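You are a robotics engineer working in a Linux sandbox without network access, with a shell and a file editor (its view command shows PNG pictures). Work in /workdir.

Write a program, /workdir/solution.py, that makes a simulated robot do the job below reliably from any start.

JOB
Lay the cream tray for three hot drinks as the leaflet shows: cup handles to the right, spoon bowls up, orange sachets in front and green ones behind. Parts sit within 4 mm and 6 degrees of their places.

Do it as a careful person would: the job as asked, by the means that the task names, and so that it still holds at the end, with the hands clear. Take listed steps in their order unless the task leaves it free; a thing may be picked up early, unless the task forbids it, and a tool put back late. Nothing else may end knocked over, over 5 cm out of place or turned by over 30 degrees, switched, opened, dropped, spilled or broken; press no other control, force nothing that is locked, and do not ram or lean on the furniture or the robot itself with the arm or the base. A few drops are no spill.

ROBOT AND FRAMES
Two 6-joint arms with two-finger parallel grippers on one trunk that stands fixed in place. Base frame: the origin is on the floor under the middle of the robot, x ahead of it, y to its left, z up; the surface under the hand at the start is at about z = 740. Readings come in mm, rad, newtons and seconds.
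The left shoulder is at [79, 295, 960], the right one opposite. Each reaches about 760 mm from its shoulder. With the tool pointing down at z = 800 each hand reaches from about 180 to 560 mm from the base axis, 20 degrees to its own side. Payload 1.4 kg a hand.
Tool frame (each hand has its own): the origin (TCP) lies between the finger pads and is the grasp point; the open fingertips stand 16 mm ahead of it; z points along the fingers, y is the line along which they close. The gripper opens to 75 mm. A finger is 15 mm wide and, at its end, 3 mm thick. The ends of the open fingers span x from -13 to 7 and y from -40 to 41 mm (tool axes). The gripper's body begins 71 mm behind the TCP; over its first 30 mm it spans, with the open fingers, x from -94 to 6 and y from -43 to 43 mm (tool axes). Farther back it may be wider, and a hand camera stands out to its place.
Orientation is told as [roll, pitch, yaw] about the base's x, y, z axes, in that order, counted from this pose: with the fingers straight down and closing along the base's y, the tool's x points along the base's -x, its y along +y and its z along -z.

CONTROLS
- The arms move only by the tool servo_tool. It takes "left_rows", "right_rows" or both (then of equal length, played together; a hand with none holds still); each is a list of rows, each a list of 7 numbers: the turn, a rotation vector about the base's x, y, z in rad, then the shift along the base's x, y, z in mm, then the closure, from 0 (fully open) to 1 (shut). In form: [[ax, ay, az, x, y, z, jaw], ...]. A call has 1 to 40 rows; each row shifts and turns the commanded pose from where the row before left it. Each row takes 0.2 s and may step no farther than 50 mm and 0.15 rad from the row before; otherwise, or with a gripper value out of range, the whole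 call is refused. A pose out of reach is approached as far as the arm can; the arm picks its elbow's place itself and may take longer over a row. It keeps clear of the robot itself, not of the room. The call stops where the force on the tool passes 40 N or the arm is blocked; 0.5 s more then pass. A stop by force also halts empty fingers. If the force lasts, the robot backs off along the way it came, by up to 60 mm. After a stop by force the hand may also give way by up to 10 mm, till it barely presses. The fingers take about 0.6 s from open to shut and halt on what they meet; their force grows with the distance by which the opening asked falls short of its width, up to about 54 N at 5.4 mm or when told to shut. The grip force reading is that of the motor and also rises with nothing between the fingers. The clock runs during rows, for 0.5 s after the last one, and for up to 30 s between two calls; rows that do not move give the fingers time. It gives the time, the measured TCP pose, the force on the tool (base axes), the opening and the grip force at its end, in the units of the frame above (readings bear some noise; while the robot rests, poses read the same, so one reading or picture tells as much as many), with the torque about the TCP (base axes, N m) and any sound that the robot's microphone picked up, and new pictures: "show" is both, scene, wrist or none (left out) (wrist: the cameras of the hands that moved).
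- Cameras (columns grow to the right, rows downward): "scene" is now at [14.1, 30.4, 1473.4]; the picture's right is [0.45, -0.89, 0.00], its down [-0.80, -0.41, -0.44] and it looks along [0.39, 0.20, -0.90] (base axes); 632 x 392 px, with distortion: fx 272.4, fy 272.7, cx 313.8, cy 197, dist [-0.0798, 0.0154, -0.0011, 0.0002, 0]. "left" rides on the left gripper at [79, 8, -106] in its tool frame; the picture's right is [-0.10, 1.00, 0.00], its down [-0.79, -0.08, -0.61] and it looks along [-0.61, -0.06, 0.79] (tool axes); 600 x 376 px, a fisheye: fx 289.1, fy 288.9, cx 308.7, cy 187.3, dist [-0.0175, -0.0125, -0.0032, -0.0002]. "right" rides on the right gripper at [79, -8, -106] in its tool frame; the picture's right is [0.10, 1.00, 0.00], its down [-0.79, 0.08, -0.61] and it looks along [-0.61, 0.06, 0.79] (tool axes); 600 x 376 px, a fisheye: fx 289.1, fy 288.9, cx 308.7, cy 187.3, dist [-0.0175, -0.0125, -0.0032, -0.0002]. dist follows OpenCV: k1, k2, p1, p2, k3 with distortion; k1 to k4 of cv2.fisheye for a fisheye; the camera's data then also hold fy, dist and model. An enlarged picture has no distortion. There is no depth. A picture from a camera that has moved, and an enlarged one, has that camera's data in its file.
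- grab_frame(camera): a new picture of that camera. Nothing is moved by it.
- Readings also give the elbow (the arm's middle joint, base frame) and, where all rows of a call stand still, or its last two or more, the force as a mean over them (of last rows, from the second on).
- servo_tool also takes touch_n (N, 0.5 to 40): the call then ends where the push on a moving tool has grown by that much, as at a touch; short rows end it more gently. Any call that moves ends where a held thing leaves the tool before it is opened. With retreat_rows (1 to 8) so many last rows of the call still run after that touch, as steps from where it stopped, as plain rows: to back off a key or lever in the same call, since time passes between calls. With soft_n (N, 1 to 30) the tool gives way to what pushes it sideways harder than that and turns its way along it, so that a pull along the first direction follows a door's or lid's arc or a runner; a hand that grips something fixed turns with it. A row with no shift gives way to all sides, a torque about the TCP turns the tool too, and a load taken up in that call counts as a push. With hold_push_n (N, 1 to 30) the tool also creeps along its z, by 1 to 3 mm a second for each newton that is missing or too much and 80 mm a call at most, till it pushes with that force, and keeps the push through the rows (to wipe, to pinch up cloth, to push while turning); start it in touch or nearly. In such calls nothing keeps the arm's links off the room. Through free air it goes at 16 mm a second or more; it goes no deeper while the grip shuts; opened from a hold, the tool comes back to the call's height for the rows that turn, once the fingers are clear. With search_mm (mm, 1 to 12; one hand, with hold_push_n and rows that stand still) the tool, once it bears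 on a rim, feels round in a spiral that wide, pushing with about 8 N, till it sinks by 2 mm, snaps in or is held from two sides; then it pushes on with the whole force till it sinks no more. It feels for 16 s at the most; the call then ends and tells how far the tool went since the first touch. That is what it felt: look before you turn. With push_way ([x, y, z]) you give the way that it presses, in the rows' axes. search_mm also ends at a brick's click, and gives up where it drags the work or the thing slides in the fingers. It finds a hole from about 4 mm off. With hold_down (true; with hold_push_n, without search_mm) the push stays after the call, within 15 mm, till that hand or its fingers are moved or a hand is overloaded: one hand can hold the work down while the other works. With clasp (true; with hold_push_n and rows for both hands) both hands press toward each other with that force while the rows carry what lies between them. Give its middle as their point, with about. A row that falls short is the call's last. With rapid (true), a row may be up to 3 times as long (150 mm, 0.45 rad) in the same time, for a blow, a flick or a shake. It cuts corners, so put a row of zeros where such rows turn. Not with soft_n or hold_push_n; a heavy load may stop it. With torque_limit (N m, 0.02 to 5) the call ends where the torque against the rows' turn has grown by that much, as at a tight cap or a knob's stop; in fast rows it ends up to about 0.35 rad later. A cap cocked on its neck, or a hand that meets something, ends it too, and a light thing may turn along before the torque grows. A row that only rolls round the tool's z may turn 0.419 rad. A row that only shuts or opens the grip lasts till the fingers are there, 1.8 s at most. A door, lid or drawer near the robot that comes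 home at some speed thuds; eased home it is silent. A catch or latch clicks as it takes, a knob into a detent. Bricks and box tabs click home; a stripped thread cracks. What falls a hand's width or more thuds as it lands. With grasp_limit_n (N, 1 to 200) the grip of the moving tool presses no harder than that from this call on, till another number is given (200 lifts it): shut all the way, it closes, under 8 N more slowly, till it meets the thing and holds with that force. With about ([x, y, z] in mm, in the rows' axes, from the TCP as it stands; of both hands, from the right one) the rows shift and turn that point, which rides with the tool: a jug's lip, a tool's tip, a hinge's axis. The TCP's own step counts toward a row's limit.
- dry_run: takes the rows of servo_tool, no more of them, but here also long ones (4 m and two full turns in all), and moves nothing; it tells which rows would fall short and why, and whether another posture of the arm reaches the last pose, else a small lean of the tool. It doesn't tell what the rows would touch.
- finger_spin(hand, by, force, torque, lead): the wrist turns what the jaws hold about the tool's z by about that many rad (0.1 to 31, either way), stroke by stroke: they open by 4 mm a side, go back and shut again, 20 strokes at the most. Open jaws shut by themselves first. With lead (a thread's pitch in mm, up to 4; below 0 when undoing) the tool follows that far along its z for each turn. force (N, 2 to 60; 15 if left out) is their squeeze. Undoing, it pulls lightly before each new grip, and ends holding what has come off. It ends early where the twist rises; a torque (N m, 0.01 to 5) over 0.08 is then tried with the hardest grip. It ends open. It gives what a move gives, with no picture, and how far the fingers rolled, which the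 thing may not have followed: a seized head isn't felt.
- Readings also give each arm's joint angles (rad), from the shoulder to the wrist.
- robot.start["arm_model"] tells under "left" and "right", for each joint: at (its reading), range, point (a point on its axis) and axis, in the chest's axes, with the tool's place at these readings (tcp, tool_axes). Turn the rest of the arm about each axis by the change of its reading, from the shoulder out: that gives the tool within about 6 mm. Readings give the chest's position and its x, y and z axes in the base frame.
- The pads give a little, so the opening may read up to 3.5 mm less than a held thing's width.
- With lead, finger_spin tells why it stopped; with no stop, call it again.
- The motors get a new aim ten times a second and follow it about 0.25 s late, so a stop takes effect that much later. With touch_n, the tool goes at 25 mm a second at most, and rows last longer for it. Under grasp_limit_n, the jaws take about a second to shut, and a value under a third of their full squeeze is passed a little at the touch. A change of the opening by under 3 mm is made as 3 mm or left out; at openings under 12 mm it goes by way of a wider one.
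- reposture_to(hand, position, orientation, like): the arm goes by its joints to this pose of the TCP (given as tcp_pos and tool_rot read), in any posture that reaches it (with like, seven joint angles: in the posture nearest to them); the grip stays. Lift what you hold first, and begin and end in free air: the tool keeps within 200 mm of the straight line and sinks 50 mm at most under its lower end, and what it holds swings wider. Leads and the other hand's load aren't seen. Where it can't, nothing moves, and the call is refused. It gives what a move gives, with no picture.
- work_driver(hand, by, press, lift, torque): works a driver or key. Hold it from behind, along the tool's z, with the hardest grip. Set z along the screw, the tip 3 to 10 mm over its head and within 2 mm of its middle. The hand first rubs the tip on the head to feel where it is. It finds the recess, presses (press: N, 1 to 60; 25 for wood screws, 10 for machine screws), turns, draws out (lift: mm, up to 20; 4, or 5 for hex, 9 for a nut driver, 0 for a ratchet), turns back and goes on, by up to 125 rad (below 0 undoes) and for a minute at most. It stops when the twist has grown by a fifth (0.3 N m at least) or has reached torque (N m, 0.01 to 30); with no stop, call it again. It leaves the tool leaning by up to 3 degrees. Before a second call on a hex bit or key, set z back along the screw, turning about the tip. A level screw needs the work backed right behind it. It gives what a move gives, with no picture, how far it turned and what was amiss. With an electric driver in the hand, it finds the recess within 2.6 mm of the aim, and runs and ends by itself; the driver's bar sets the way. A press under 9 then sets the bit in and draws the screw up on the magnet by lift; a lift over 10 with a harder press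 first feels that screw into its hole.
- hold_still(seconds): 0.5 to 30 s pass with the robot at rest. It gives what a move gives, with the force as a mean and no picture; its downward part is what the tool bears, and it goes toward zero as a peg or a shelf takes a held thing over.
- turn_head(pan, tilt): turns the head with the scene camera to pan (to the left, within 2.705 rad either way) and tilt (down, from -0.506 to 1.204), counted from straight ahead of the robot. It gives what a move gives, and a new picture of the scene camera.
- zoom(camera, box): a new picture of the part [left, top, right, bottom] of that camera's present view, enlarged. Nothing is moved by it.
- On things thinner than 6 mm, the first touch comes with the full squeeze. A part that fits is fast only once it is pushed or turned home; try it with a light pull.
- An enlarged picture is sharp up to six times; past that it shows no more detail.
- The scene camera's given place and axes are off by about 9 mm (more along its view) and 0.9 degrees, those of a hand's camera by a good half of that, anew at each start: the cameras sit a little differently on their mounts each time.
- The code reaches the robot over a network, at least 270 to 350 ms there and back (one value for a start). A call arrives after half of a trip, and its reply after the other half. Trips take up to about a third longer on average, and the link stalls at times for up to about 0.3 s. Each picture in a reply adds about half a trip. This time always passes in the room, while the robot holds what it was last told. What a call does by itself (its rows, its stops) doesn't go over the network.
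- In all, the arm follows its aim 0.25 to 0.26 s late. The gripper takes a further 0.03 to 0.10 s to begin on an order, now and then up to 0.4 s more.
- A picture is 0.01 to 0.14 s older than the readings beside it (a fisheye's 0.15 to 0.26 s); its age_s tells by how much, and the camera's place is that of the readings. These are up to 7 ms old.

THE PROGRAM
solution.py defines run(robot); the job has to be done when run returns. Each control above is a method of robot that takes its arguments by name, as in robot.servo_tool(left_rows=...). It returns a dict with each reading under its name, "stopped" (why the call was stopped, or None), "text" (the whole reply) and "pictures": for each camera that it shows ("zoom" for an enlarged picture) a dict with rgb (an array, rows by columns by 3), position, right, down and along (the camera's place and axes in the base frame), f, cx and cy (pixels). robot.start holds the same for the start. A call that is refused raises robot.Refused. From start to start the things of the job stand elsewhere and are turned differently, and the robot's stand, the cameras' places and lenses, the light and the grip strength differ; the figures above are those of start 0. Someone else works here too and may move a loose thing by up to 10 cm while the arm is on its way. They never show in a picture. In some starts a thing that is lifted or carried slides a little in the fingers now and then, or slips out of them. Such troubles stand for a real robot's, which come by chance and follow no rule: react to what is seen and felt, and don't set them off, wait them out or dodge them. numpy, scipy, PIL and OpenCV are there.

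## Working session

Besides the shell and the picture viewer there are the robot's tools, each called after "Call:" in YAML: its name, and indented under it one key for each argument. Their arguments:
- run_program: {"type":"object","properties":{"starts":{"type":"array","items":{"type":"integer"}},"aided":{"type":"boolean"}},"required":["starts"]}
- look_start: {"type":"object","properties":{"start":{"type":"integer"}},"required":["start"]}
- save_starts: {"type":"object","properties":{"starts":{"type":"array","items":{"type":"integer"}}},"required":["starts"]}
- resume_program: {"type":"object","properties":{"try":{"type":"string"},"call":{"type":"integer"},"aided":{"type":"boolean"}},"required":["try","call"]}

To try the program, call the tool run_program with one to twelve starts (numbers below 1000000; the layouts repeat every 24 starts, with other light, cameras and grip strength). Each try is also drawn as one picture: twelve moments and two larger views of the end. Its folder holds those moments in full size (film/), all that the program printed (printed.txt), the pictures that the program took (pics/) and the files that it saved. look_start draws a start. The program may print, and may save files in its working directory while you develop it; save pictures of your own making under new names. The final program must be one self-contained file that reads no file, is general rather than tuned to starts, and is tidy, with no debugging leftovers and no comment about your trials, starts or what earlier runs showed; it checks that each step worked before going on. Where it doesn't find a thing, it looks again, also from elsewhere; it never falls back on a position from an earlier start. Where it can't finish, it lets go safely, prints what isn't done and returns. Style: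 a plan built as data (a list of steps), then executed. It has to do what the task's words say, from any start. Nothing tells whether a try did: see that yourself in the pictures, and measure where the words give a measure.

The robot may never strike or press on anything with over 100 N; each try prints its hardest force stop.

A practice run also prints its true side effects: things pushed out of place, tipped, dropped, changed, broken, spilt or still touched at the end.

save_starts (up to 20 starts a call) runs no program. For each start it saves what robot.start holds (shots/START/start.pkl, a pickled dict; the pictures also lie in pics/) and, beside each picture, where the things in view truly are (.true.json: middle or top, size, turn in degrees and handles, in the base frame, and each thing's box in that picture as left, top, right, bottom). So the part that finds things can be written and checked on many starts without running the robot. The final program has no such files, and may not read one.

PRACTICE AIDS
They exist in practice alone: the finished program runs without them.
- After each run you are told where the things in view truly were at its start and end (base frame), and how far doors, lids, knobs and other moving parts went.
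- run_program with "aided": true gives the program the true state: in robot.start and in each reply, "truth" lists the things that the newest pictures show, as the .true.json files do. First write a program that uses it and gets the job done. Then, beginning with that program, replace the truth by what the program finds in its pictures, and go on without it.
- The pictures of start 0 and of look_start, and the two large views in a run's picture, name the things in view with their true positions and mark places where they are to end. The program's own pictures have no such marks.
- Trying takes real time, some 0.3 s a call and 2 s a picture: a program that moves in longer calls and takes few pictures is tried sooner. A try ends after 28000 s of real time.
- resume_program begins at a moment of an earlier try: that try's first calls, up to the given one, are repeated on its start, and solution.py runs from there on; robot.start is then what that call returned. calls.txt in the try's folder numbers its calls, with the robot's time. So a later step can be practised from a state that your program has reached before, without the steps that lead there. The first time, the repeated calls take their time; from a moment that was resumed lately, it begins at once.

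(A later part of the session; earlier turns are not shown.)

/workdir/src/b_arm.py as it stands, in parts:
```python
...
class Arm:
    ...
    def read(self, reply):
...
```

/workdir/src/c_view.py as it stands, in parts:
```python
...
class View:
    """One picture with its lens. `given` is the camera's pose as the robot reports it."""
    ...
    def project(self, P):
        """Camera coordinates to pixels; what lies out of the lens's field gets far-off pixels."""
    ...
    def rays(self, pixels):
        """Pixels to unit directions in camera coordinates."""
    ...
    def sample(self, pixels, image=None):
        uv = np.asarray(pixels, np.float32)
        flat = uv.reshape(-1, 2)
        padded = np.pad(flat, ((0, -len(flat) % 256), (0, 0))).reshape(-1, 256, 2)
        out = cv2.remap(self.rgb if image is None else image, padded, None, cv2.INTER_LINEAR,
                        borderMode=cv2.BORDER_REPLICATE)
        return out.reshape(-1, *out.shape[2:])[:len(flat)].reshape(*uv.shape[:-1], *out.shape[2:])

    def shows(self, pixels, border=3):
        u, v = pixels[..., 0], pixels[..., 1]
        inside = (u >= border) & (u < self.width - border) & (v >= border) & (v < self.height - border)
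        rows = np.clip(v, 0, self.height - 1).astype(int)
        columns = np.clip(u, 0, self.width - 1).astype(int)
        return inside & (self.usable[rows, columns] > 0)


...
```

```bash
cd /workdir && cat src/c_view.py src/d_models.py dev/lib.py dev/x_geo.py dev/x_sur.py
```

```text
# ------------------------------------------------------------------ pictures and edge fitting

class View:
    """One picture with its lens. `given` is the camera's pose as the robot reports it."""

    def __init__(self, picture):
        self.rgb = np.asarray(picture["rgb"], np.float32)
        self.height, self.width = self.rgb.shape[:2]
        axes = np.array([picture["right"], picture["down"], picture["along"]], float).T
        self.given = pose(picture["position"], Rotation.from_matrix(axes).as_matrix())
        self.focal = np.array([picture["f"], picture.get("fy", picture["f"])], float)
        self.centre = np.array([picture["cx"], picture["cy"]], float) + PIXEL_ORIGIN
        self.fisheye = picture.get("model") == "fisheye"
        self.dist = np.asarray(picture.get("dist", np.zeros(5)), float)
        self.usable = np.ones((self.height, self.width), np.uint8)
        if self.fisheye:
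            v, u = np.mgrid[:self.height, :self.width]
            self.usable[np.hypot(u - self.centre[0], v - self.centre[1]) > 1.0 * self.focal[0]] = 0

    def project(self, P):
        """Camera coordinates to pixels; what lies out of the lens's field gets far-off pixels."""
        k, xy, z = self.dist, P[..., :2], P[..., 2:]
        if self.fisheye:
            r = np.maximum(np.linalg.norm(xy, axis=-1, keepdims=True), 1e-9)
            t = np.minimum(np.arctan2(r, z), 1.5)
            t2 = t * t
            xy = xy / r * t * (1 + t2 * (k[0] + t2 * (k[1] + t2 * (k[2] + t2 * k[3]))))
        else:
            xy = xy / np.maximum(z, 1.0)
            r2 = np.minimum((xy * xy).sum(-1, keepdims=True), 3.0)
            x, y = xy[..., :1], xy[..., 1:]
            skew = np.concatenate([2 * k[2] * x * y + k[3] * (r2 + 2 * x * x),
                                   k[2] * (r2 + 2 * y * y) + 2 * k[3] * x * y], -1)
            xy = xy * (1 + r2 * (k[0] + r2 * k[1])) + skew
        return xy * self.focal + self.centre

    def rays(self, pixels):
        """Pixels to unit directions in camera coordinates."""
        pixels = np.asarray(pixels, float)
        guess = (pixels - self.centre) / self.focal
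        for _ in range(12):
            r = np.maximum(np.linalg.norm(guess, axis=-1, keepdims=True), 1e-9)
            d = (np.concatenate([guess / r * np.sin(r), np.cos(r)], -1) if self.fisheye
                 else np.concatenate([guess, np.ones_like(r)], -1))
            guess = guess + (pixels - self.project(100 * d)) / self.focal
        return unit(d)

    def sample(self, pixels, image=None):
        uv = np.asarray(pixels, np.float32)
        flat = uv.reshape(-1, 2)
        padded = np.pad(flat, ((0, -len(flat) % 256), (0, 0))).reshape(-1, 256, 2)
        out = cv2.remap(self.rgb if image is None else image, padded, None, cv2.INTER_LINEAR,
                        borderMode=cv2.BORDER_REPLICATE)
        return out.reshape(-1, *out.shape[2:])[:len(flat)].reshape(*uv.shape[:-1], *out.shape[2:])

    def shows(self, pixels, border=3):
        u, v = pixels[..., 0], pixels[..., 1]
        inside = (u >= border) & (u < self.width - border) & (v >= border) & (v < self.height - border)
        rows = np.clip(v, 0, self.height - 1).astype(int)
        columns = np.clip(u, 0, self.width - 1).astype(int)
        return inside & (self.usable[rows, columns] > 0)


PIXEL_ORIGIN = -0.5

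# What changes across an edge, from its inner to its outer side.
ANY, DARK, BRIGHT, RED, GREEN, BLUE, YELLOW, ORANGE, PURPLE = range(9)
HUES = np.array([[0, 0, 0], [0, 0, 0], [0, 0, 0], [1, -.7, -.3], [-.7, 1, -.3], [-1, 0, 1],
                 [.5, .5, -1], [1, 0, -1], [.2, -1, .8]], np.float32)


@dataclass
class Edges:
    """Points on a model's edges, with their tangents, outward directions, kinds and weights (0: hidden)."""
    at: np.ndarray
    along: np.ndarray
    out: np.ndarray
    kind: np.ndarray
    weight: np.ndarray

    @staticmethod
    def of(at, along, out, kind, weight=1.0):
        n = len(at)
        return Edges(at, np.broadcast_to(along, (n, 3)), np.broadcast_to(out, (n, 3)),
                     np.broadcast_to(kind, n), np.broadcast_to(weight, n).astype(float))

    @staticmethod
    def join(parts):
        return Edges(*(np.concatenate([getattr(p, name) for p in parts]) for name in Edges.__annotations__))

    def moved(self, T):
        R = T[:3, :3].T
        return Edges(apply(T, self.at), self.along @ R, self.out @ R, self.kind, self.weight)


def edge_pixels(view, edges):
    """Pixels and outward unit normals of edges given in camera coordinates."""
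    uv = view.project(edges.at)
    tangent = unit(view.project(edges.at + 0.3 * edges.along) - uv)
    normal = tangent[:, ::-1] * [1, -1]
    side = ((view.project(edges.at + 0.3 * edges.out) - uv) * normal).sum(1)
    return uv, normal * np.where(side < 0, -1, 1)[:, None]


def edge_strength(inner, outer, kind):
    """How well the colours on the two sides suit the kind of edge; about 0.1 and more for a plain one."""
    light_in, light_out = inner.sum(-1) + 30, outer.sum(-1) + 30
    level = light_in + light_out
    hue = HUES[kind].reshape(len(kind), *[1] * (inner.ndim - 2), 3)
    tint = (inner * hue).sum(-1) / light_in - (outer * hue).sum(-1) / light_out
    rise = (light_out - light_in) / level
    change = np.abs(outer - inner).sum(-1) / level
    kind = kind.reshape(-1, *[1] * (inner.ndim - 2))
    return np.select([kind == ANY, kind == DARK, kind == BRIGHT], [change, rise, -rise], tint), change


def find_edges(view, uv, normal, kind, reach):
    """Offset along each normal of the likeliest edge within reach (pixels), and its strength."""
    step = 0.5
    count = int(np.ceil(reach / step)) + 3
    offsets = np.arange(-count, count + 1) * step
    line = uv[:, None] + offsets[:, None] * normal[:, None]
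    across = normal[:, None, ::-1] * [1, -1]
    profile = sum(view.sample(line + s * across) for s in (-1.5, -.5, .5, 1.5)) / 4
    strength, change = edge_strength(profile[:, :-4], profile[:, 4:], kind)
    slope = np.linalg.norm(profile[:, 4:] - profile[:, :-4], axis=-1)
    offsets = offsets[2:-2]
    peak = (slope[:, 1:-1] >= slope[:, :-2]) & (slope[:, 1:-1] > slope[:, 2:])
    merit = np.sqrt(np.maximum(strength[:, 1:-1], 0)) * peak * np.exp(-0.5 * (offsets[1:-1] / reach) ** 2)
    best = merit.argmax(1) + 1
    rows = np.arange(len(uv))
    a, b, c = slope[rows, best - 1], slope[rows, best], slope[rows, best + 1]
    fine = np.clip(0.5 * (a - c) / np.minimum(a - 2 * b + c, -1e-6), -.5, .5)
    return offsets[best] + fine * step, np.where(merit.max(1) > 0, strength[rows, best], 0)


@dataclass
class Fit:
    x: np.ndarray
    covariance: np.ndarray
    found: list
    expected: list

    def support(self, *groups):
        """The share of the expected edge points of these groups (default: all) that the pictures bear out."""
        groups = groups or range(len(self.found))
        return sum(self.found[g] for g in groups) / max(sum(self.expected[g] for g in groups), 8)


def fit_edges(model, spread, reaches=(8, 5, 3, 2, 1.5), start=None, visible=None):
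    """Find the x for which model(x), a list of (view, edges in camera coordinates), lies on the pictures' edges.

    `spread` is the prior on x about zero: standard deviations or a covariance matrix.
    `visible(x, index, edges)` tells which points of a group are not hidden by something else.
    """
    spread = np.asarray(spread, float)
    prior = np.linalg.inv(spread if spread.ndim == 2 else np.diag(spread ** 2))
    x = np.zeros(len(prior)) if start is None else np.array(start, float)
    masks = None
    for round_, reach in enumerate(reaches):
        groups = model(x)
        if round_ in (0, 2):
            masks = [visible(x, i, e) if visible else True for i, (_, e) in enumerate(groups)]
        probes = [model(x + 0.01 * e) for e in np.eye(len(x))]
        rows, gaps, weights, owners, expected = [], [], [], [], []
        for i, (view, edges) in enumerate(groups):
            uv, normal = edge_pixels(view, edges)
            use = np.flatnonzero((edges.weight > 0) & view.shows(uv) & masks[i])
            expected.append(len(use))
            if len(use) == 0:
                continue
            uv, normal = uv[use], normal[use]
            gap, strength = find_edges(view, uv, normal, edges.kind[use], reach)
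            moved = view.project(np.array([p[i][1].at[use] for p in probes]))
            rows.append(((moved - uv) * normal).sum(-1).T / 0.01)
            gaps.append(gap)
            weights.append(edges.weight[use] * np.clip((strength - 0.015) / 0.06, 0, 1))
            owners.append(np.full(len(use), i))
        if not rows:
            return Fit(x, np.linalg.inv(prior), [0] * len(groups), expected)
        J, gap, weight, owner = np.vstack(rows), *map(np.concatenate, (gaps, weights, owners))
        dx = np.zeros(len(x))
        for scale in reach * np.array([1, .7, .5, .35, .35]):
            w = weight / (1 + ((gap - J @ dx) / scale) ** 2) ** 2 / (1.0 + 0.25 * reach) ** 2
            information = J.T @ (J * w[:, None]) + prior
            dx = np.linalg.solve(information, J.T @ (w * gap) - prior @ x)
        x = x + dx
    good = (np.abs(gap - J @ dx) < 1.2) & (weight > 0.1 * weight.max())
    return Fit(x, np.linalg.inv(information), list(np.bincount(owner[good], minlength=len(groups))), expected)


def best_shift(view, edges, reach, mask=True):
    """The shift in the picture, within reach (pixels), that brings the edges onto the picture's, and its merit."""
    uv, normal = edge_pixels(view, edges)
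    use = np.flatnonzero((edges.weight > 0) & view.shows(uv) & mask)
    if len(use) < 8:
        return np.zeros(2), 0.0
    use = use[::int(np.ceil(len(use) / 250))]
    step = max(1.0, reach / 18)
    image = cv2.GaussianBlur(view.rgb, (0, 0), 0.5 * step)
    axis = np.arange(-reach, reach + 1e-6, step)
    shifts = np.stack(np.meshgrid(axis, axis), -1).reshape(-1, 2)
    at, side = uv[use, None] + shifts, normal[use, None] * (0.5 + 0.5 * step)
    strength, _ = edge_strength(view.sample(at - side, image), view.sample(at + side, image), edges.kind[use])
    merit = edges.weight[use] @ (np.clip(strength, -.1, .15) * view.shows(at, 0)) / edges.weight[use].sum()
    best = (merit * (1 - 0.15 * (shifts ** 2).sum(1) / reach ** 2)).argmax()
    return shifts[best], float(merit[best])


def circle(radius, z, count):
    """Points, tangents and radial directions of a level circle."""
    a = np.arange(count) * 2 * np.pi / count
    radial = np.c_[np.cos(a), np.sin(a), np.zeros(count)]
    return radius * radial + z * Z, radial[:, [1, 0, 2]] * [-1, 1, 0], radial


def segment(a, b, out, kind, weight=1.0, count=8):
    a, b = np.asarray(a, float), np.asarray(b, float)
    return Edges.of(a + np.linspace(0.08, 0.92, count)[:, None] * (b - a), unit(b - a), out, kind, weight)


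def facing(eye, at, normal):
    """Cosine between a surface's normal and the way to the eye."""
    return (unit(eye - at) * normal).sum(-1)


# ------------------------------------------------------------------ shapes of the things

TABLE, MAT = 740.0, 749.0
TRAY_FLOOR, RACK_TOP = 4.6, 38.0
SAUCER_RINGS = {"red": (-61.7, 128.0), "green": (-61.7, 0.0), "blue": (-61.7, -128.0)}
HOLDER_RING = (72.3, 148.7)
POT_RINGS = {"white": (75.3, -92.15), "yellow": (75.3, -158.15)}
RINGS = ([(*at, 32.5, 35.5, 2.1) for at in SAUCER_RINGS.values()] + [(*HOLDER_RING, 37.6, 40.2, 6.2)]
         + [(*at, 28.6, 31.4, 6.1) for at in POT_RINGS.values()])
RACK, RACK_HALF, SLOT_HALF, SLOT_PITCH = (72.3, 21.0), (43.8, 71.9), (7.55, 32.5), (27.0, 35.0)


def rectangle(centre, half, z):
    """The four sides of a level rectangle: both ends, the outward direction and the half length."""
    for out, along, a, b in ((X, Y, *half), (-X, Y, *half), (Y, X, *half[::-1]), (-Y, X, *half[::-1])):
        middle = np.array([*centre, z]) + out * a
        yield middle - along * b, middle + along * b, out, b


def slot_centres(centre):
    return [(centre[0] + i * SLOT_PITCH[0], centre[1] + j * SLOT_PITCH[1]) for i in (-1, 0, 1) for j in (1, -1)]


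def tray_edges(eye):
    parts = []
    for x, y, inner, outer, height in RINGS:
        for radius, way in ((outer, 1), (inner, -1)):
            at, along, radial = circle(radius, TRAY_FLOOR, 32)
            at = at + [x, y, 0]
            top = facing(eye, at, way * radial) < 0
            parts.append(Edges.of(at + np.outer(top, Z) * height, along, way * radial, DARK, np.where(top, 1, .5)))
    for a, b, out, _ in rectangle(RACK, RACK_HALF, RACK_TOP):
        front = facing(eye, a, out) > 0
        drop = (TRAY_FLOOR - RACK_TOP) * Z * front
        parts.append(segment(a + drop, b + drop, out, DARK, .5 if front else 1, 16))
    for centre in slot_centres(RACK):
        parts += [segment(a, b, out, DARK, 1, 7 if half > 20 else 2) for a, b, out, half in
                  rectangle(centre, SLOT_HALF, RACK_TOP)]
    for a, b, out, _ in rectangle((0, 0), (127.6, 197.8), 17.7):
        rim = segment(a, b, out, BRIGHT, 0.7, 30)
        bulge = unit(np.cross(rim.along, eye - rim.at))
        rim.at = rim.at + 2.0 * bulge * np.sign(bulge @ out)[:, None]
        rim.weight = rim.weight * (facing(eye, rim.at, out) < 0.05)
        parts.append(rim)
    return Edges.join(parts)


def finger_edges(width):
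    """The outline of both fingers as the hand's camera sees it, in the tool frame."""
    parts = []
    for s in (1, -1):
        def at(x, y, z):
            return np.array([x, s * (width / 2 + y), z])
        parts += [segment(at(6, 2.96, 13), at(6, 7.5, -12.4), s * Y, DARK, 1, 14),
                  segment(at(6, 7.5, -12.4), at(6, 23.4, -50.6), s * Y, DARK, 1, 20),
                  segment(at(6, 23.4, -53), at(6, 23.4, -63), s * Y, DARK, 1, 5),
                  segment(at(6, .8, 14.3), at(6, 2, 14.3), Z, DARK, 1, 3),
                  segment(at(5, .23, 15), at(-5, .23, 15), -s * Y, DARK, width > 35, 5),
                  segment(at(-6, .23, 14), at(-15, -.1, 3), -s * Y, DARK, width > 35, 6),
                  segment(at(-15, -.1, 3), at(-46, 2, -31), -s * Y, DARK, width > 35, 14)]
    return Edges.join(parts)

import pickle,glob,os,sys,time
for f in sorted(glob.glob('/workdir/src/*.py')): exec(compile(open(f).read(),f,'exec'))
np.set_printoptions(precision=2,suppress=True,linewidth=170)
def draw(view,groups,s=2,masks=None,gamma=.7):
    im=cv2.resize((255*(view.rgb[...,::-1]/255)**gamma).astype(np.uint8),None,fx=s,fy=s,interpolation=cv2.INTER_CUBIC)
    for k,e in enumerate(groups):
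        uv=view.project(e.at);ok=(e.weight>0)&view.shows(uv)
        if masks is not None: ok&=masks[k]
        for u in uv[ok]: cv2.circle(im,tuple(np.round(((u+.5)*s-.5)*16).astype(int)),14,(255,0,255),-1,cv2.LINE_AA,4)
    return im
def grid(ims,cols,out='/workdir/m.png'):
    H=max(i.shape[0] for i in ims);W=max(i.shape[1] for i in ims)
    M=np.zeros((H*((len(ims)+cols-1)//cols),W*cols,3),np.uint8)
    for k,i in enumerate(ims): M[k//cols*H:k//cols*H+i.shape[0],k%cols*W:k%cols*W+i.shape[1]]=i
    cv2.imwrite(out,M)
import pickle
np.set_printoptions(precision=2,suppress=True,linewidth=170)
def tool(head,lean=0,roll=0): return turn(Z,head)@turn(Y,-lean)@turn(Z,roll)@DOWN
GP=np.array([[x,y,z] for x,yy,z in [(6,41,16),(-6,41,16),(-92,62,-53),(6,62,-53),(-95,42,-89),(83,25,-135),(98,25,-119),(83,25,-103),(-75,30,-145),(-15,30,-145),(-44,50,-166),(-110,20,-166),(10,20,-166)] for y in (-yy,yy)],float)
def okk(a,T):
    q,s=a.chain.joints(a.as_read(T));return s>4 and (q>LIMITS[:,0]+.05).all() and (q<LIMITS[:,1]-.05).all()
def jpath(a,T):
    q0=a.chain.joints(a.tool)[0];q1=a.chain.joints(T)[0]
    return [a.chain.tool(q0+(q1-q0)*t) for t in np.linspace(0,1,10)[1:]]
def hmask(v,a):
    for s in (1,-1):
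        P=np.array([[x,s*(a.width/2+y),z] for x,ys,z in ((7,(-.5,4),17),(-7,(-.5,4),17),(7,(0,25),-51),(-47,(0,15),-30),(7,(-40,25),-68),(-92,(-40,25),-55)) for y in ys])
        for Q in (P[:8],P[4:]):cv2.fillConvexPoly(v.usable,cv2.convexHull(v.project(apply(inverse(a.mount),Q)).astype(np.int32)),0)
def rackvis(eye,E):
    d=eye-E.at+1e-9;lo=np.array([RACK[0]-RACK_HALF[0],RACK[1]-RACK_HALF[1],0])+.5;hi=np.array([RACK[0]+RACK_HALF[0],RACK[1]+RACK_HALF[1],38])-.5
    t0=(lo-E.at)/d;t1=(hi-E.at)/d;tn=np.minimum(t0,t1).max(1);tf=np.maximum(t0,t1).min(1);E.weight=E.weight*~((tf>tn)&(tf>0));return E
def look(robot,a,TT,fingers=False):
    pic=robot.grab_frame(camera=a.name)['pictures'][a.name];v=View(pic)
    if fingers:
        E=finger_edges(a.width);M=a.mount;x0=np.zeros(6)
        if a.covariance[12,12]>4:
            sh,_=best_shift(v,E.moved(inverse(M)),30);x0[:3]=M[:3,:3]@np.r_[-sh*.42,0]
        f=fit_edges(lambda x:[(v,E.moved(inverse(nudged(M,x))))],a.covariance[MOUNT,MOUNT],start=x0)
        a.learn(np.eye(36)[MOUNT],f.x,f.covariance);print('fingers',f.x,f.support())
    hmask(v,a);C,J=a.camera_belief();S=J@a.covariance@J.T;sd=np.sqrt(np.diag(S))
    eye=apply(inverse(TT),C[:3,3]);E=rackvis(eye,tray_edges(eye)).moved(TT);x0=np.zeros(6);reaches=(8,5,3,2,1.5)
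    if sd[3:].max()>.6:
        Ec=E.moved(inverse(C));sh,m=best_shift(v,Ec,40);uv=v.project(Ec.at);c=uv[v.shows(uv)].mean(0)
        p,q=v.rays([c+sh,c]);x0[3:]=C[:3,:3]@np.cross(p,q)/DEG;reaches=(12,12,8)+reaches
    f=fit_edges(lambda x:[(v,E.moved(inverse(nudged(C,x))))],S,reaches,x0)
    print(a.name,'look',f.x,'prior',sd,round(f.support(),2),f.expected)
    if f.support()>.5 and f.expected[0]>60:a.learn(J,f.x,f.covariance)
    return v,pic
def zoomat(robot,name,v,C,P,radius):
    Pc=apply(inverse(C),P);u=v.project(Pc);r=radius/norm(Pc)*v.focal[0]
    b=[max(0,u[0]-r),max(0,u[1]-r),min(v.width,u[0]+r),min(v.height,u[1]+r)]
    return robot.zoom(camera=name,box=[float(x) for x in b])['pictures']['zoom']
def run(robot):
    L,R=Arm(robot,'left'),Arm(robot,'right');rng=np.random.default_rng(1);LOG=[]
    tx,ty=466,186;TT=upright(tx,ty,749)
    park={'left':shift(200,600,1000)@tool(65),'right':shift(200,-600,1000)@tool(-65)}
    def go(a,T): 
        r=a.follow(jpath(a,T),rest=2)
        if r:print('STOP',r)
    def aim(a,Rm,P,dist,up=15):
        C=Rm@a.mount;return shift(*(np.array(P,float)-C[:3,:3]@[0,-np.sin(up*DEG),np.cos(up*DEG)]*dist-C[:3,3]))@Rm
    targets={'left':[('holder',[703,494,790],60,815),('gsaucer',[531,476,760],70,785),('bsaucer',[277,480,760],70,785),('wpot',[290,620,770],50,805),('lid',[289,100,762],70,790)],
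             'right':[('box',[544,-126,800],90,845),('spoon',[532,-246,815],80,880),('gcup',[313,-202,780],65,810),('ypot',[517,-375,765],50,805)]}
    go(R,park['right'])
    for a in (L,R):
        go(a,shift(350,300*a.side,980)@tool(0,10))
        for k,(P,hd,ln,rl) in enumerate([((0,0),0,0,0),((0,0),0,10,-60),((0,-40),0,0,60),((0,60),-20,25,30),((20,-60),0,25,-20)] if a is L else [((0,-80),50,0,0),((0,-80),40,10,50),((0,-100),40,0,-50),((0,-100),50,30,0),((0,-80),40,30,60)]):
            T=aim(a,tool(hd,ln,rl),[tx+P[0],ty+P[1],755],290)
            if not okk(a,T) or apply(T,GP)[:,2].min()<840:print('skip');continue
            go(a,T);look(robot,a,TT,True)
            if k in(1,2,3):
                for i in range(5):print('   settle',a.settle(T,tries=1,within=0))
        for name,P,rad,top in targets[a.name]:
            dirs=[]
            for trial in range(3000):
                if len(dirs)>=5:break
                T=aim(a,tool(rng.uniform(-120,120),rng.uniform(0,60),rng.uniform(-120,120)),P,rng.uniform(150,260),rng.uniform(10,25))
                d=unit((T@a.mount)[:3,3]-P);G=apply(T,GP)
                if any(d@e>.86 for e in dirs) or (len(dirs)==0 and d[2]<.85 and trial<1000) or (len(dirs) in(1,2) and d[2]>.55 and trial<2000):continue
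                def clear(G):
                    lim=np.full(len(G),800.);lim[(G[:,1]<30)&(G[:,1]>-430)]=830;lim[(G[:,1]<-10)&(G[:,1]>-330)&(G[:,0]>420)]=895;lim[(G[:,1]>400)&(G[:,0]>620)]=840;lim[(G[:,1]>580)&(G[:,0]<380)]=815
                    return (G[:,2]>lim).all() and not ((G[:,0]>tx+150)&(abs(G[:,1]-ty)<250)).any() and not ((G[:,0]<190)&(G[:,2]<950)).any()
                if not clear(G) or not okk(a,T):continue
                via=shift(*(T[:3,3]*[.8,1,0]+[0,0,980]))@tool(np.degrees(np.arctan2(T[1,3]-300*a.side,T[0,3])),15)
                p1=jpath(a,T)
                if not all(clear(apply(S,GP)) for S in p1):
                    q0=a.chain.joints(via)[0];q1=a.chain.joints(T)[0]
                    if not okk(a,via) or not all(clear(apply(S,GP)) for S in jpath(a,via)+[a.chain.tool(q0+(q1-q0)*t) for t in np.linspace(0,1,10)]):continue
                    go(a,via)
                go(a,T);v,pic=look(robot,a,TT);dirs.append(d);C=a.tool@a.mount
                LOG.append(dict(name=name,cam=C,pic=pic,zoom=zoomat(robot,a.name,v,C,P,rad),mount=a.mount))
        print(a.errors.reshape(6,6))
        go(a,shift(*(a.tool[:3,3]*[.8,1,0]+[0,0,1000]))@tool(np.degrees(np.arctan2(a.tool[1,3]-300*a.side,a.tool[0,3])),15));go(a,park[a.name])
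    r=robot.turn_head(pan=.35,tilt=1.0);v=View(r['pictures']['scene']);LOG.append(dict(name='scene',pic=r['pictures']['scene'],truth=r.get('truth')))
    for P,rad in (([tx,ty,760],260),([tx+40,ty+100,760],130),([tx+40,ty-100,760],130)):LOG.append(dict(name='scenetray',zoom=zoomat(robot,'scene',v,v.given,P,rad)))
    for h in targets:
        for name,P,rad,top in targets[h]:LOG.append(dict(name='s_'+name,zoom=zoomat(robot,'scene',v,v.given,P,rad*1.2)))
    pickle.dump(LOG,open('log.pkl','wb'))

import pickle
def run(robot):
    for n,q in (('left',[-1.7,.25,1.55,1.34,1.57,0]),('right',[-1.2,.25,1.55,1.34,1.57,0])):
        a=Arm(robot,n);a.errors*=0;q0=a.q
        r=a.follow([a.chain.tool(q0+(np.array(q)-q0)*t) for t in np.linspace(0,1,10)[1:]],pace=40)
        if r:print(r)
    r=robot.turn_head(pan=.3,tilt=1.0);L=dict(scene=r['pictures']['scene'],truth=r.get('truth'),reply={k:v for k,v in r.items() if k!='pictures'},tiles=[])
    for j in range(4):
        for i in range(5):
            x,y=20+i*118,10+j*80
            L['tiles'].append(robot.zoom(camera='scene',box=[x,y,x+140,y+140*392/632])['pictures']['zoom'])
    pickle.dump(L,open('log.pkl','wb'))
```

View /workdir/start0/pics/000_scene.png

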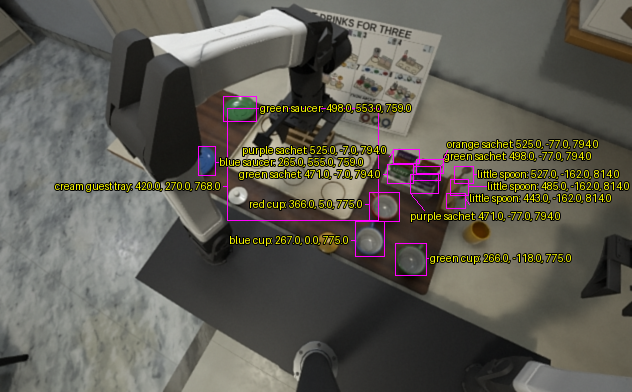

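```bash
cd /workdir && cat dev/shape.py dev/traycal.py | head -130; ls runs; ls runs/011_start1; python3 -c "
import pickle
L=pickle.load(open('runs/011_start1/log.pkl','rb'))
for t in L['truth']: print(t)
print({k:v for k,v in L['tiles'][0].items() if k!='rgb'}, L['tiles'][0]['rgb'].shape)
print(L['reply']['text'])
"
```

```text
exec(open('dev/lib.py').read())
LOG=pickle.load(open('runs/008_start1/log.pkl','rb'))
def ring(r,z,way,kind=ANY,n=48,w=1.0):
    at,al,ra=circle(r,z,n);return Edges.of(at,al,way*ra,kind,w)
def near(E,eye,way=1):
    E.weight=E.weight*(way*facing(eye,E.at,unit(E.at*[1,1,0]))>0.05);return E
def sides(r0,z0,r1,z1,eye,kind=ANY,n=10):
    out=[]
    d=np.hypot(*eye[:2]);a0=np.arctan2(eye[1],eye[0]);k=(r1-r0)/(z1-z0)
    c=np.clip((r0+k*(eye[2]-z0))/d,-1,1)
    for s in(1,-1):
        a=a0+s*np.arccos(c);u=np.array([np.cos(a),np.sin(a),0])
        out.append(segment(u*r0+z0*Z,u*r1+z1*Z,u,kind,float(abs(c)<1),n))
    return Edges.join(out)
def multifit(name,params,edges,reaches=(14,10,6,4,3,2,1.5),skip=(),s=1,cols=3,camsd=(.8,.15)):
    Ls=[l for i,l in enumerate([l for l in LOG if l['name']==name]) if i not in skip];Vs=[View(l['zoom']) for l in Ls]
    names=list(params);p0=np.array([params[k][0] for k in names],float);sd=np.r_[[params[k][1] for k in names],np.tile([camsd[0]]*3+[camsd[1]]*3,len(Ls))]
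    def model(x):
        p=dict(zip(names,p0+x[:len(p0)]));T=upright(p['x'],p['y'],p['z'],p.get('yaw',0));out=[]
        for i,(l,v) in enumerate(zip(Ls,Vs)):
            C=nudged(l['cam'],x[len(p0)+6*i:][:6]);out.append((v,edges(p,apply(inverse(T),l['cam'][:3,3])).moved(inverse(C)@T)))
        return out
    x=np.zeros(len(sd))
    if reaches:
        f=fit_edges(model,sd,reaches);x=f.x
        print({k:(round(a,2),round(b,2)) for k,a,b in zip(names,(p0+f.x[:len(p0)]).tolist(),np.sqrt(np.diag(f.covariance)).tolist())},[round(f.support(i),2) for i in range(len(Ls))]);print(f.x[len(p0):].reshape(-1,6))
    grid([draw(v,[e],s) for v,e in model(x)],cols)
    return x
def tri(name,px):
    Ls=[l for l in LOG if l['name']==name];A=np.zeros((3,3));b=np.zeros(3)
    for l,u in zip(Ls,px):
        if u is None: continue
        d=l['cam'][:3,:3]@View(l['zoom']).rays(u);M=np.eye(3)-np.outer(d,d);A+=M;b+=M@l['cam'][:3,3]
    return np.linalg.solve(A,b)
def rect(l,O,u,v,ur,vr,s=6,step=10,gamma=.6,key='zoom'):
    V=View(l[key]);a=np.arange(ur[0],ur[1],1/s);b=np.arange(vr[1],vr[0],-1/s);A,B=np.meshgrid(a,b)
    P=np.array(O,float)+A[...,None]*np.array(u)+B[...,None]*np.array(v);uv=V.project(apply(inverse(l['cam']),P))
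    im=(255*(V.sample(uv)/255)**gamma*V.shows(uv,0)[...,None])[...,::-1].astype(np.uint8).copy()
    for x in range(int(np.ceil(ur[0]/step))*step,int(ur[1]),step):
        cv2.putText(im,str(x),(int((x-ur[0])*s)-6,len(b)-3),0,.35,(0,255,255),1)
        for y in range(int(np.ceil(vr[0]/step))*step,int(vr[1]),step):
            cv2.drawMarker(im,(int((x-ur[0])*s),int((vr[1]-y)*s)),(0,255,255),cv2.MARKER_CROSS,5)
            cv2.putText(im,str(y),(1,int((vr[1]-y)*s)+4),0,.35,(0,255,255),1)
    return im
def of(name): return [l for l in LOG if l['name']==name]
exec(open('/workdir/dev/lib.py').read())
S0=dict(fz=3.,sx=-60.,sy=128.,sri=32.,sro=35.,sh=2.,hx=71.,hy=150.,hri=38.,hro=41.,hh=8.,jx=76.,jy1=-91.,jy2=-157.,jri=28.,jro=31.,jh=8.,
 rx=71.,ry=21.,rhx=43.,rhy=71.,rz=38.,px=27.,py=35.,wx=7.5,wy=33.,ox=128.5,oy=198.5,oz=12.,rho=1.5)
NAMES=list(S0)
def collar(eye,x,y,ri,ro,z0,h,n=40):
    o=np.array([x,y,0.]);parts=[]
    for r,s in ((ro,1),(ri,-1)):
        at,al,rad=circle(r,z0,n);at=at+o
        f=facing(eye,at,s*rad)
        parts.append(Edges.of(at+np.outer(f<0,Z)*h,al,s*rad,DARK,np.where(f<0,1,.5)))
    return parts
def rect(cx,cy,hx,hy,z):
    for o,t,a,b in ((X,Y,hx,hy),(-X,Y,hx,hy),(Y,X,hy,hx),(-Y,X,hy,hx)):
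        m=np.array([cx,cy,z])+o*a
        yield m-t*b,m+t*b,o,b
def tray_edges(eye,S):
    S=type('S',(),S);parts=[]
    for y in (-S.sy,0,S.sy):parts+=collar(eye,S.sx,y,S.sri,S.sro,S.fz,S.sh)
    parts+=collar(eye,S.hx,S.hy,S.hri,S.hro,S.fz,S.hh)
    for y in (S.jy1,S.jy2):parts+=collar(eye,S.jx,y,S.jri,S.jro,S.fz,S.jh)
    for a,b,o,h in rect(S.rx,S.ry,S.rhx,S.rhy,S.rz):
        f=facing(eye,a,o)>0;d=(S.fz-S.rz)*Z*f
        parts.append(segment(a+d,b+d,o,DARK,.5 if f else 1,16))
    for i in (-1,0,1):
        for j in (-1,1):
            for a,b,o,h in rect(S.rx+i*S.px,S.ry+j*S.py,S.wx,S.wy,S.rz):
                parts.append(segment(a,b,o,DARK,1,8 if h>20 else 3))
    for a,b,o,h in rect(0,0,S.ox,S.oy,S.oz):
        e=segment(a,b,o,BRIGHT,1,30);n=unit(np.cross(e.along,eye-e.at));n*=np.sign(n@o)[:,None]
        e.at=e.at+S.rho*n;e.weight*=(facing(eye,e.at,o)<0.05)*.7;parts.append(e)
    E=Edges.join(parts)
    # rack occlusion
    d=eye-E.at;lo=np.array([S.rx-S.rhx,S.ry-S.rhy,0])+.5;hi=np.array([S.rx+S.rhx,S.ry+S.rhy,S.rz])-.5
    t0=(lo-E.at)/d;t1=(hi-E.at)/d
    tn=np.minimum(t0,t1).max(1);tf=np.maximum(t0,t1).min(1)
    E.weight*=~((tf>tn)&(tf>0))
    return E
HM=np.zeros((376,600),np.uint8)
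def handmask(h):
    m=np.ones((376,600),np.uint8)
    P=np.array([[235,160],[245,320],[380,310],[380,145],[405,145],[530,300],[530,376],[100,376],[110,290],[215,160]])
    if h=='right':P=np.c_[617-P[:,0],P[:,1]]
    cv2.fillPoly(m,[P],0);return m
def views(run):
    L=pickle.load(open(f'/workdir/runs/{run}/log.pkl','rb'));V=[]
    tr=[t for t in [e for e in L if 'scene' in e][0]['scene']['truth'] if 'tray' in t['name']][0]
    TT=upright(*tr['centre'][:2],749,tr['yaw']+90)
    for e in L:
        if 'zoom' in e: v=View(e['zoom']);v.h='scene'
        elif 'scene' in e: v=View(e['scene']['pictures']['scene']);v.h='scene'
        elif e['r']['pictures']:
            v=View(e['r']['pictures'][e['h']]);v.h=e['h'];v.usable&=handmask(v.h)
        else: continue
        v.e=e;v.cam=inverse(TT)@v.given;V.append(v)
    return V,TT
def cam_model(v,S):
    def model(x):
        C=nudged(v.cam,x[:6]);s=dict(S)
        if len(x)>6: s={k:S[k]+x[6+i] for i,k in enumerate(NAMES)}
        return [(v,tray_edges(v.cam[:3,3],s).moved(inverse(C)))]
    return model
def locate(v,S):
    E=tray_edges(v.cam[:3,3],S).moved(inverse(v.cam))
    sh,m=best_shift(v,E,.13*v.focal[0] if v.h!='scene' else .04*v.focal[0])
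    uv=v.project(E.at);c=uv[v.shows(uv)].mean(0) if v.shows(uv).any() else v.centre
    a,b=v.rays([c+sh,c]);w=v.cam[:3,:3]@np.cross(a,b)/DEG
    f=fit_edges(cam_model(v,S),[10,10,10,4,4,4],(12,12,8,8,5,3,2,1.5),start=np.r_[0,0,0,w])
    v.cam=nudged(v.cam,f.x);v.f=f;return f
if __name__=='__main__':
    V,TT=views('007_start18');ims=[]
    for v in V[:14]:
        t=time.time();f=locate(v,S0);print(v.h,f.x,f.found,f.expected,time.time()-t)
        ims.append(draw(v,[cam_model(v,S0)(np.zeros(6))[0][1]],1.4))
    grid([ims[i] for i in (2,3,6,7)],2)
003_start1
004_start1
005_start1
006_start1
007_start14
007_start18
007_start6
008_start1
009_start1
009_start6
010_start0
010_start2
010_start3
010_start7
011_start1
011_start10
011_start11
011_start12
011_start3
011_start4
011_start5
011_start6
011_start7
011_start8
011_start9
calls.txt
film
film.png
log.pkl
pics
printed.txt
solution.py
{'name': 'cream guest tray', 'centre': [466.0, 186.0, 768.0], 'size': [400.0, 260.0, 38.0], 'yaw': -90.0, 'tilt': 0, 'foot_top_z': [749.0, 787.0]}
{'name': 'red saucer', 'centre': [413.0, 623.0, 759.0], 'size': [110.0, 110.0, 20.0], 'yaw': 99.0, 'tilt': 0, 'foot_top_z': [749.0, 769.0]}
{'name': 'red cup', 'centre': [412.0, -79.0, 775.0], 'size': [96.0, 72.0, 53.0], 'yaw': 60.0, 'tilt': 0, 'foot_top_z': [749.0, 802.0]}
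{'name': 'green saucer', 'centre': [531.0, 476.0, 759.0], 'size': [110.0, 110.0, 20.0], 'yaw': -90.0, 'tilt': 0, 'foot_top_z': [749.0, 769.0]}
{'name': 'green cup', 'centre': [313.0, -202.0, 775.0], 'size': [96.0, 72.0, 53.0], 'yaw': -15.0, 'tilt': 0, 'foot_top_z': [749.0, 802.0]}
{'name': 'blue saucer', 'centre': [277.0, 480.0, 759.0], 'size': [110.0, 110.0, 20.0], 'yaw': -3.0, 'tilt': 0, 'foot_top_z': [749.0, 769.0]}
{'name': 'blue cup', 'centre': [313.0, -84.0, 775.0], 'size': [96.0, 72.0, 53.0], 'yaw': 10.0, 'tilt': 0, 'foot_top_z': [749.0, 802.0]}
{'name': 'small mesh holder', 'centre': [703.0, 494.0, 776.0], 'size': [72.0, 72.0, 72.0], 'yaw': 71.0, 'tilt': 0, 'foot_top_z': [740.0, 812.0]}
{'name': 'little spoon', 'centre': [490.0, -246.0, 814.0], 'size': [23.0, 5.0, 122.0], 'yaw': -90.0, 'tilt': 0, 'foot_top_z': [753.0, 875.0]}
{'name': 'little spoon', 'centre': [532.0, -246.0, 814.0], 'size': [23.0, 5.0, 122.0], 'yaw': -90.0, 'tilt': 0, 'foot_top_z': [753.0, 875.0]}
{'name': 'little spoon', 'centre': [574.0, -246.0, 814.0], 'size': [23.0, 5.0, 122.0], 'yaw': -90.0, 'tilt': 0, 'foot_top_z': [753.0, 875.0]}
{'name': 'green sachet', 'centre': [544.0, -161.0, 794.0], 'size': [60.0, 7.0, 82.0], 'yaw': -90.0, 'tilt': 0, 'foot_top_z': [753.0, 835.0]}
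{'name': 'green sachet', 'centre': [517.0, -91.0, 794.0], 'size': [60.0, 7.0, 82.0], 'yaw': -90.0, 'tilt': 0, 'foot_top_z': [753.0, 835.0]}
{'name': 'purple sachet', 'centre': [571.0, -91.0, 794.0], 'size': [60.0, 7.0, 82.0], 'yaw': -90.0, 'tilt': 0, 'foot_top_z': [753.0, 835.0]}
{'name': 'purple sachet', 'centre': [517.0, -161.0, 794.0], 'size': [60.0, 7.0, 82.0], 'yaw': -90.0, 'tilt': 0, 'foot_top_z': [753.0, 835.0]}
{'name': 'orange sachet', 'centre': [571.0, -161.0, 794.0], 'size': [60.0, 7.0, 82.0], 'yaw': -90.0, 'tilt': 0, 'foot_top_z': [753.0, 835.0]}
{'position': array([  27.1,   22.6, 1481.9]), 'right': array([ 0.2953, -0.9554,  0.    ]), 'down': array([-0.8045, -0.2487, -0.5393]), 'along': array([ 0.5153,  0.1593, -0.8421]), 'f': 1351.0, 'cx': 1250.7, 'cy': 792.3, 'age_s': 0.046} (389, 632, 3)
clock: 9.7
left_tcp_pos: [22.1, 591.5, 977.9]
left_tool_rot: [0.003, -0.007, 1.691]
left_wrist_force: [0.1, -1.1, -0.4]
left_torque: [0.0, 0.0, -0.01]
left_grip_width: 75.0
left_finger_force: 0.0
left_joint angles: [-1.698, 0.244, 0.0, 1.559, 1.332, 1.574, -0.005]
left_elbow: [48.9, 383.0, 1216.0]
right_tcp_pos: [166.1, -574.7, 976.6]
right_tool_rot: [-0.003, -0.001, -1.206]
right_wrist_force: [0.4, -2.2, 1.2]
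right_torque: [-0.04, 0.01, -0.06]
right_grip_width: 75.0
right_finger_force: 0.0
right_joint angles: [-1.201, 0.251, 0.0, 1.555, 1.333, 1.574, 0.003]
right_elbow: [91.1, -379.9, 1216.1]
chest position: [0.1, 0.0, 959.9]
chest axes: [[1.0, 0.0, 0.0], [0.0, 1.0, 0.0], [0.0, 0.0, 1.0]]
head pan, tilt: [0.3, 1.002]
```

```bash
cd /workdir && cat > dev/fake.py <<'EOF'
# offline stand-in for the scene camera: zooms are resampled from survey tiles
def survey_path(s):
    for d in sorted(glob.glob(f'/workdir/runs/*_start{s}/log.pkl'),reverse=True):
        if os.path.basename(os.path.dirname(d))[:3] in SURVEY_RUNS: return d
SURVEY_RUNS=('010','011','012')
class FakeScene:
    def __init__(self,s):
        self.L=pickle.load(open(survey_path(s),'rb'));self.scene=View(self.L['scene']);self.tiles=[View(t) for t in self.L['tiles']]
        self.start=dict(self.L['reply'],pictures={'scene':self.L['scene']});self.truth=self.L['truth'];self.n=0
    def render(self,f,cx,cy,w,h):
        v,u=np.mgrid[:h,:w];P=np.stack([(u+.5-cx)/f,(v+.5-cy)/f,np.ones((h,w))],-1)*100
        out=self.scene.sample(self.scene.project(P))
        for t in self.tiles:
            uv=t.project(P);ok=t.shows(uv,1)
            if ok.any():
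                im=t.rgb if f>.7*t.focal[0] else cv2.GaussianBlur(t.rgb,(0,0),.4*t.focal[0]/f)
                out[ok]=t.sample(uv[ok],im)
        return dict(self.L['tiles'][0],rgb=out.astype(np.uint8),f=f,cx=cx,cy=cy)
    def zoom(self,camera,box):
        self.n+=1
        d=self.scene.rays(np.array([[box[0],box[1]],[box[2],box[3]],[box[0],box[3]],[box[2],box[1]]])-.5);p=d[:,:2]/d[:,2:]
        lo,hi=p.min(0),p.max(0);f=632/(hi-lo).max();w,h=np.round((hi-lo)*f).astype(int)
        return dict(self.start,pictures={'zoom':self.render(f,-lo[0]*f,-lo[1]*f,w,h)})
    def grab_frame(self,camera): return self.start
    def turn_head(self,pan,tilt): return self.start
EOF
python3 - <<'EOF'
exec(open('dev/lib.py').read());exec(open('dev/fake.py').read())
F=FakeScene(1)
p=F.render(900,900,640,1700,900)
cv2.imwrite('m.png',(255*(p['rgb'][...,::-1]/255)**.8).astype(np.uint8))
for t in F.L['tiles'][:7]: print(t['f'],t['cx'],t['cy'],t['rgb'].shape)
EOF
```

```text
1351.0 1250.7 792.3 (389, 632, 3)
1420.8 771.0 807.3 (389, 632, 3)
1466.3 262.1 820.3 (389, 632, 3)
1407.6 -240.1 803.8 (389, 632, 3)
1336.3 -714.1 789.1 (389, 632, 3)
1382.3 1262.5 464.6 (389, 632, 3)
1489.4 786.6 477.2 (389, 632, 3)
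```

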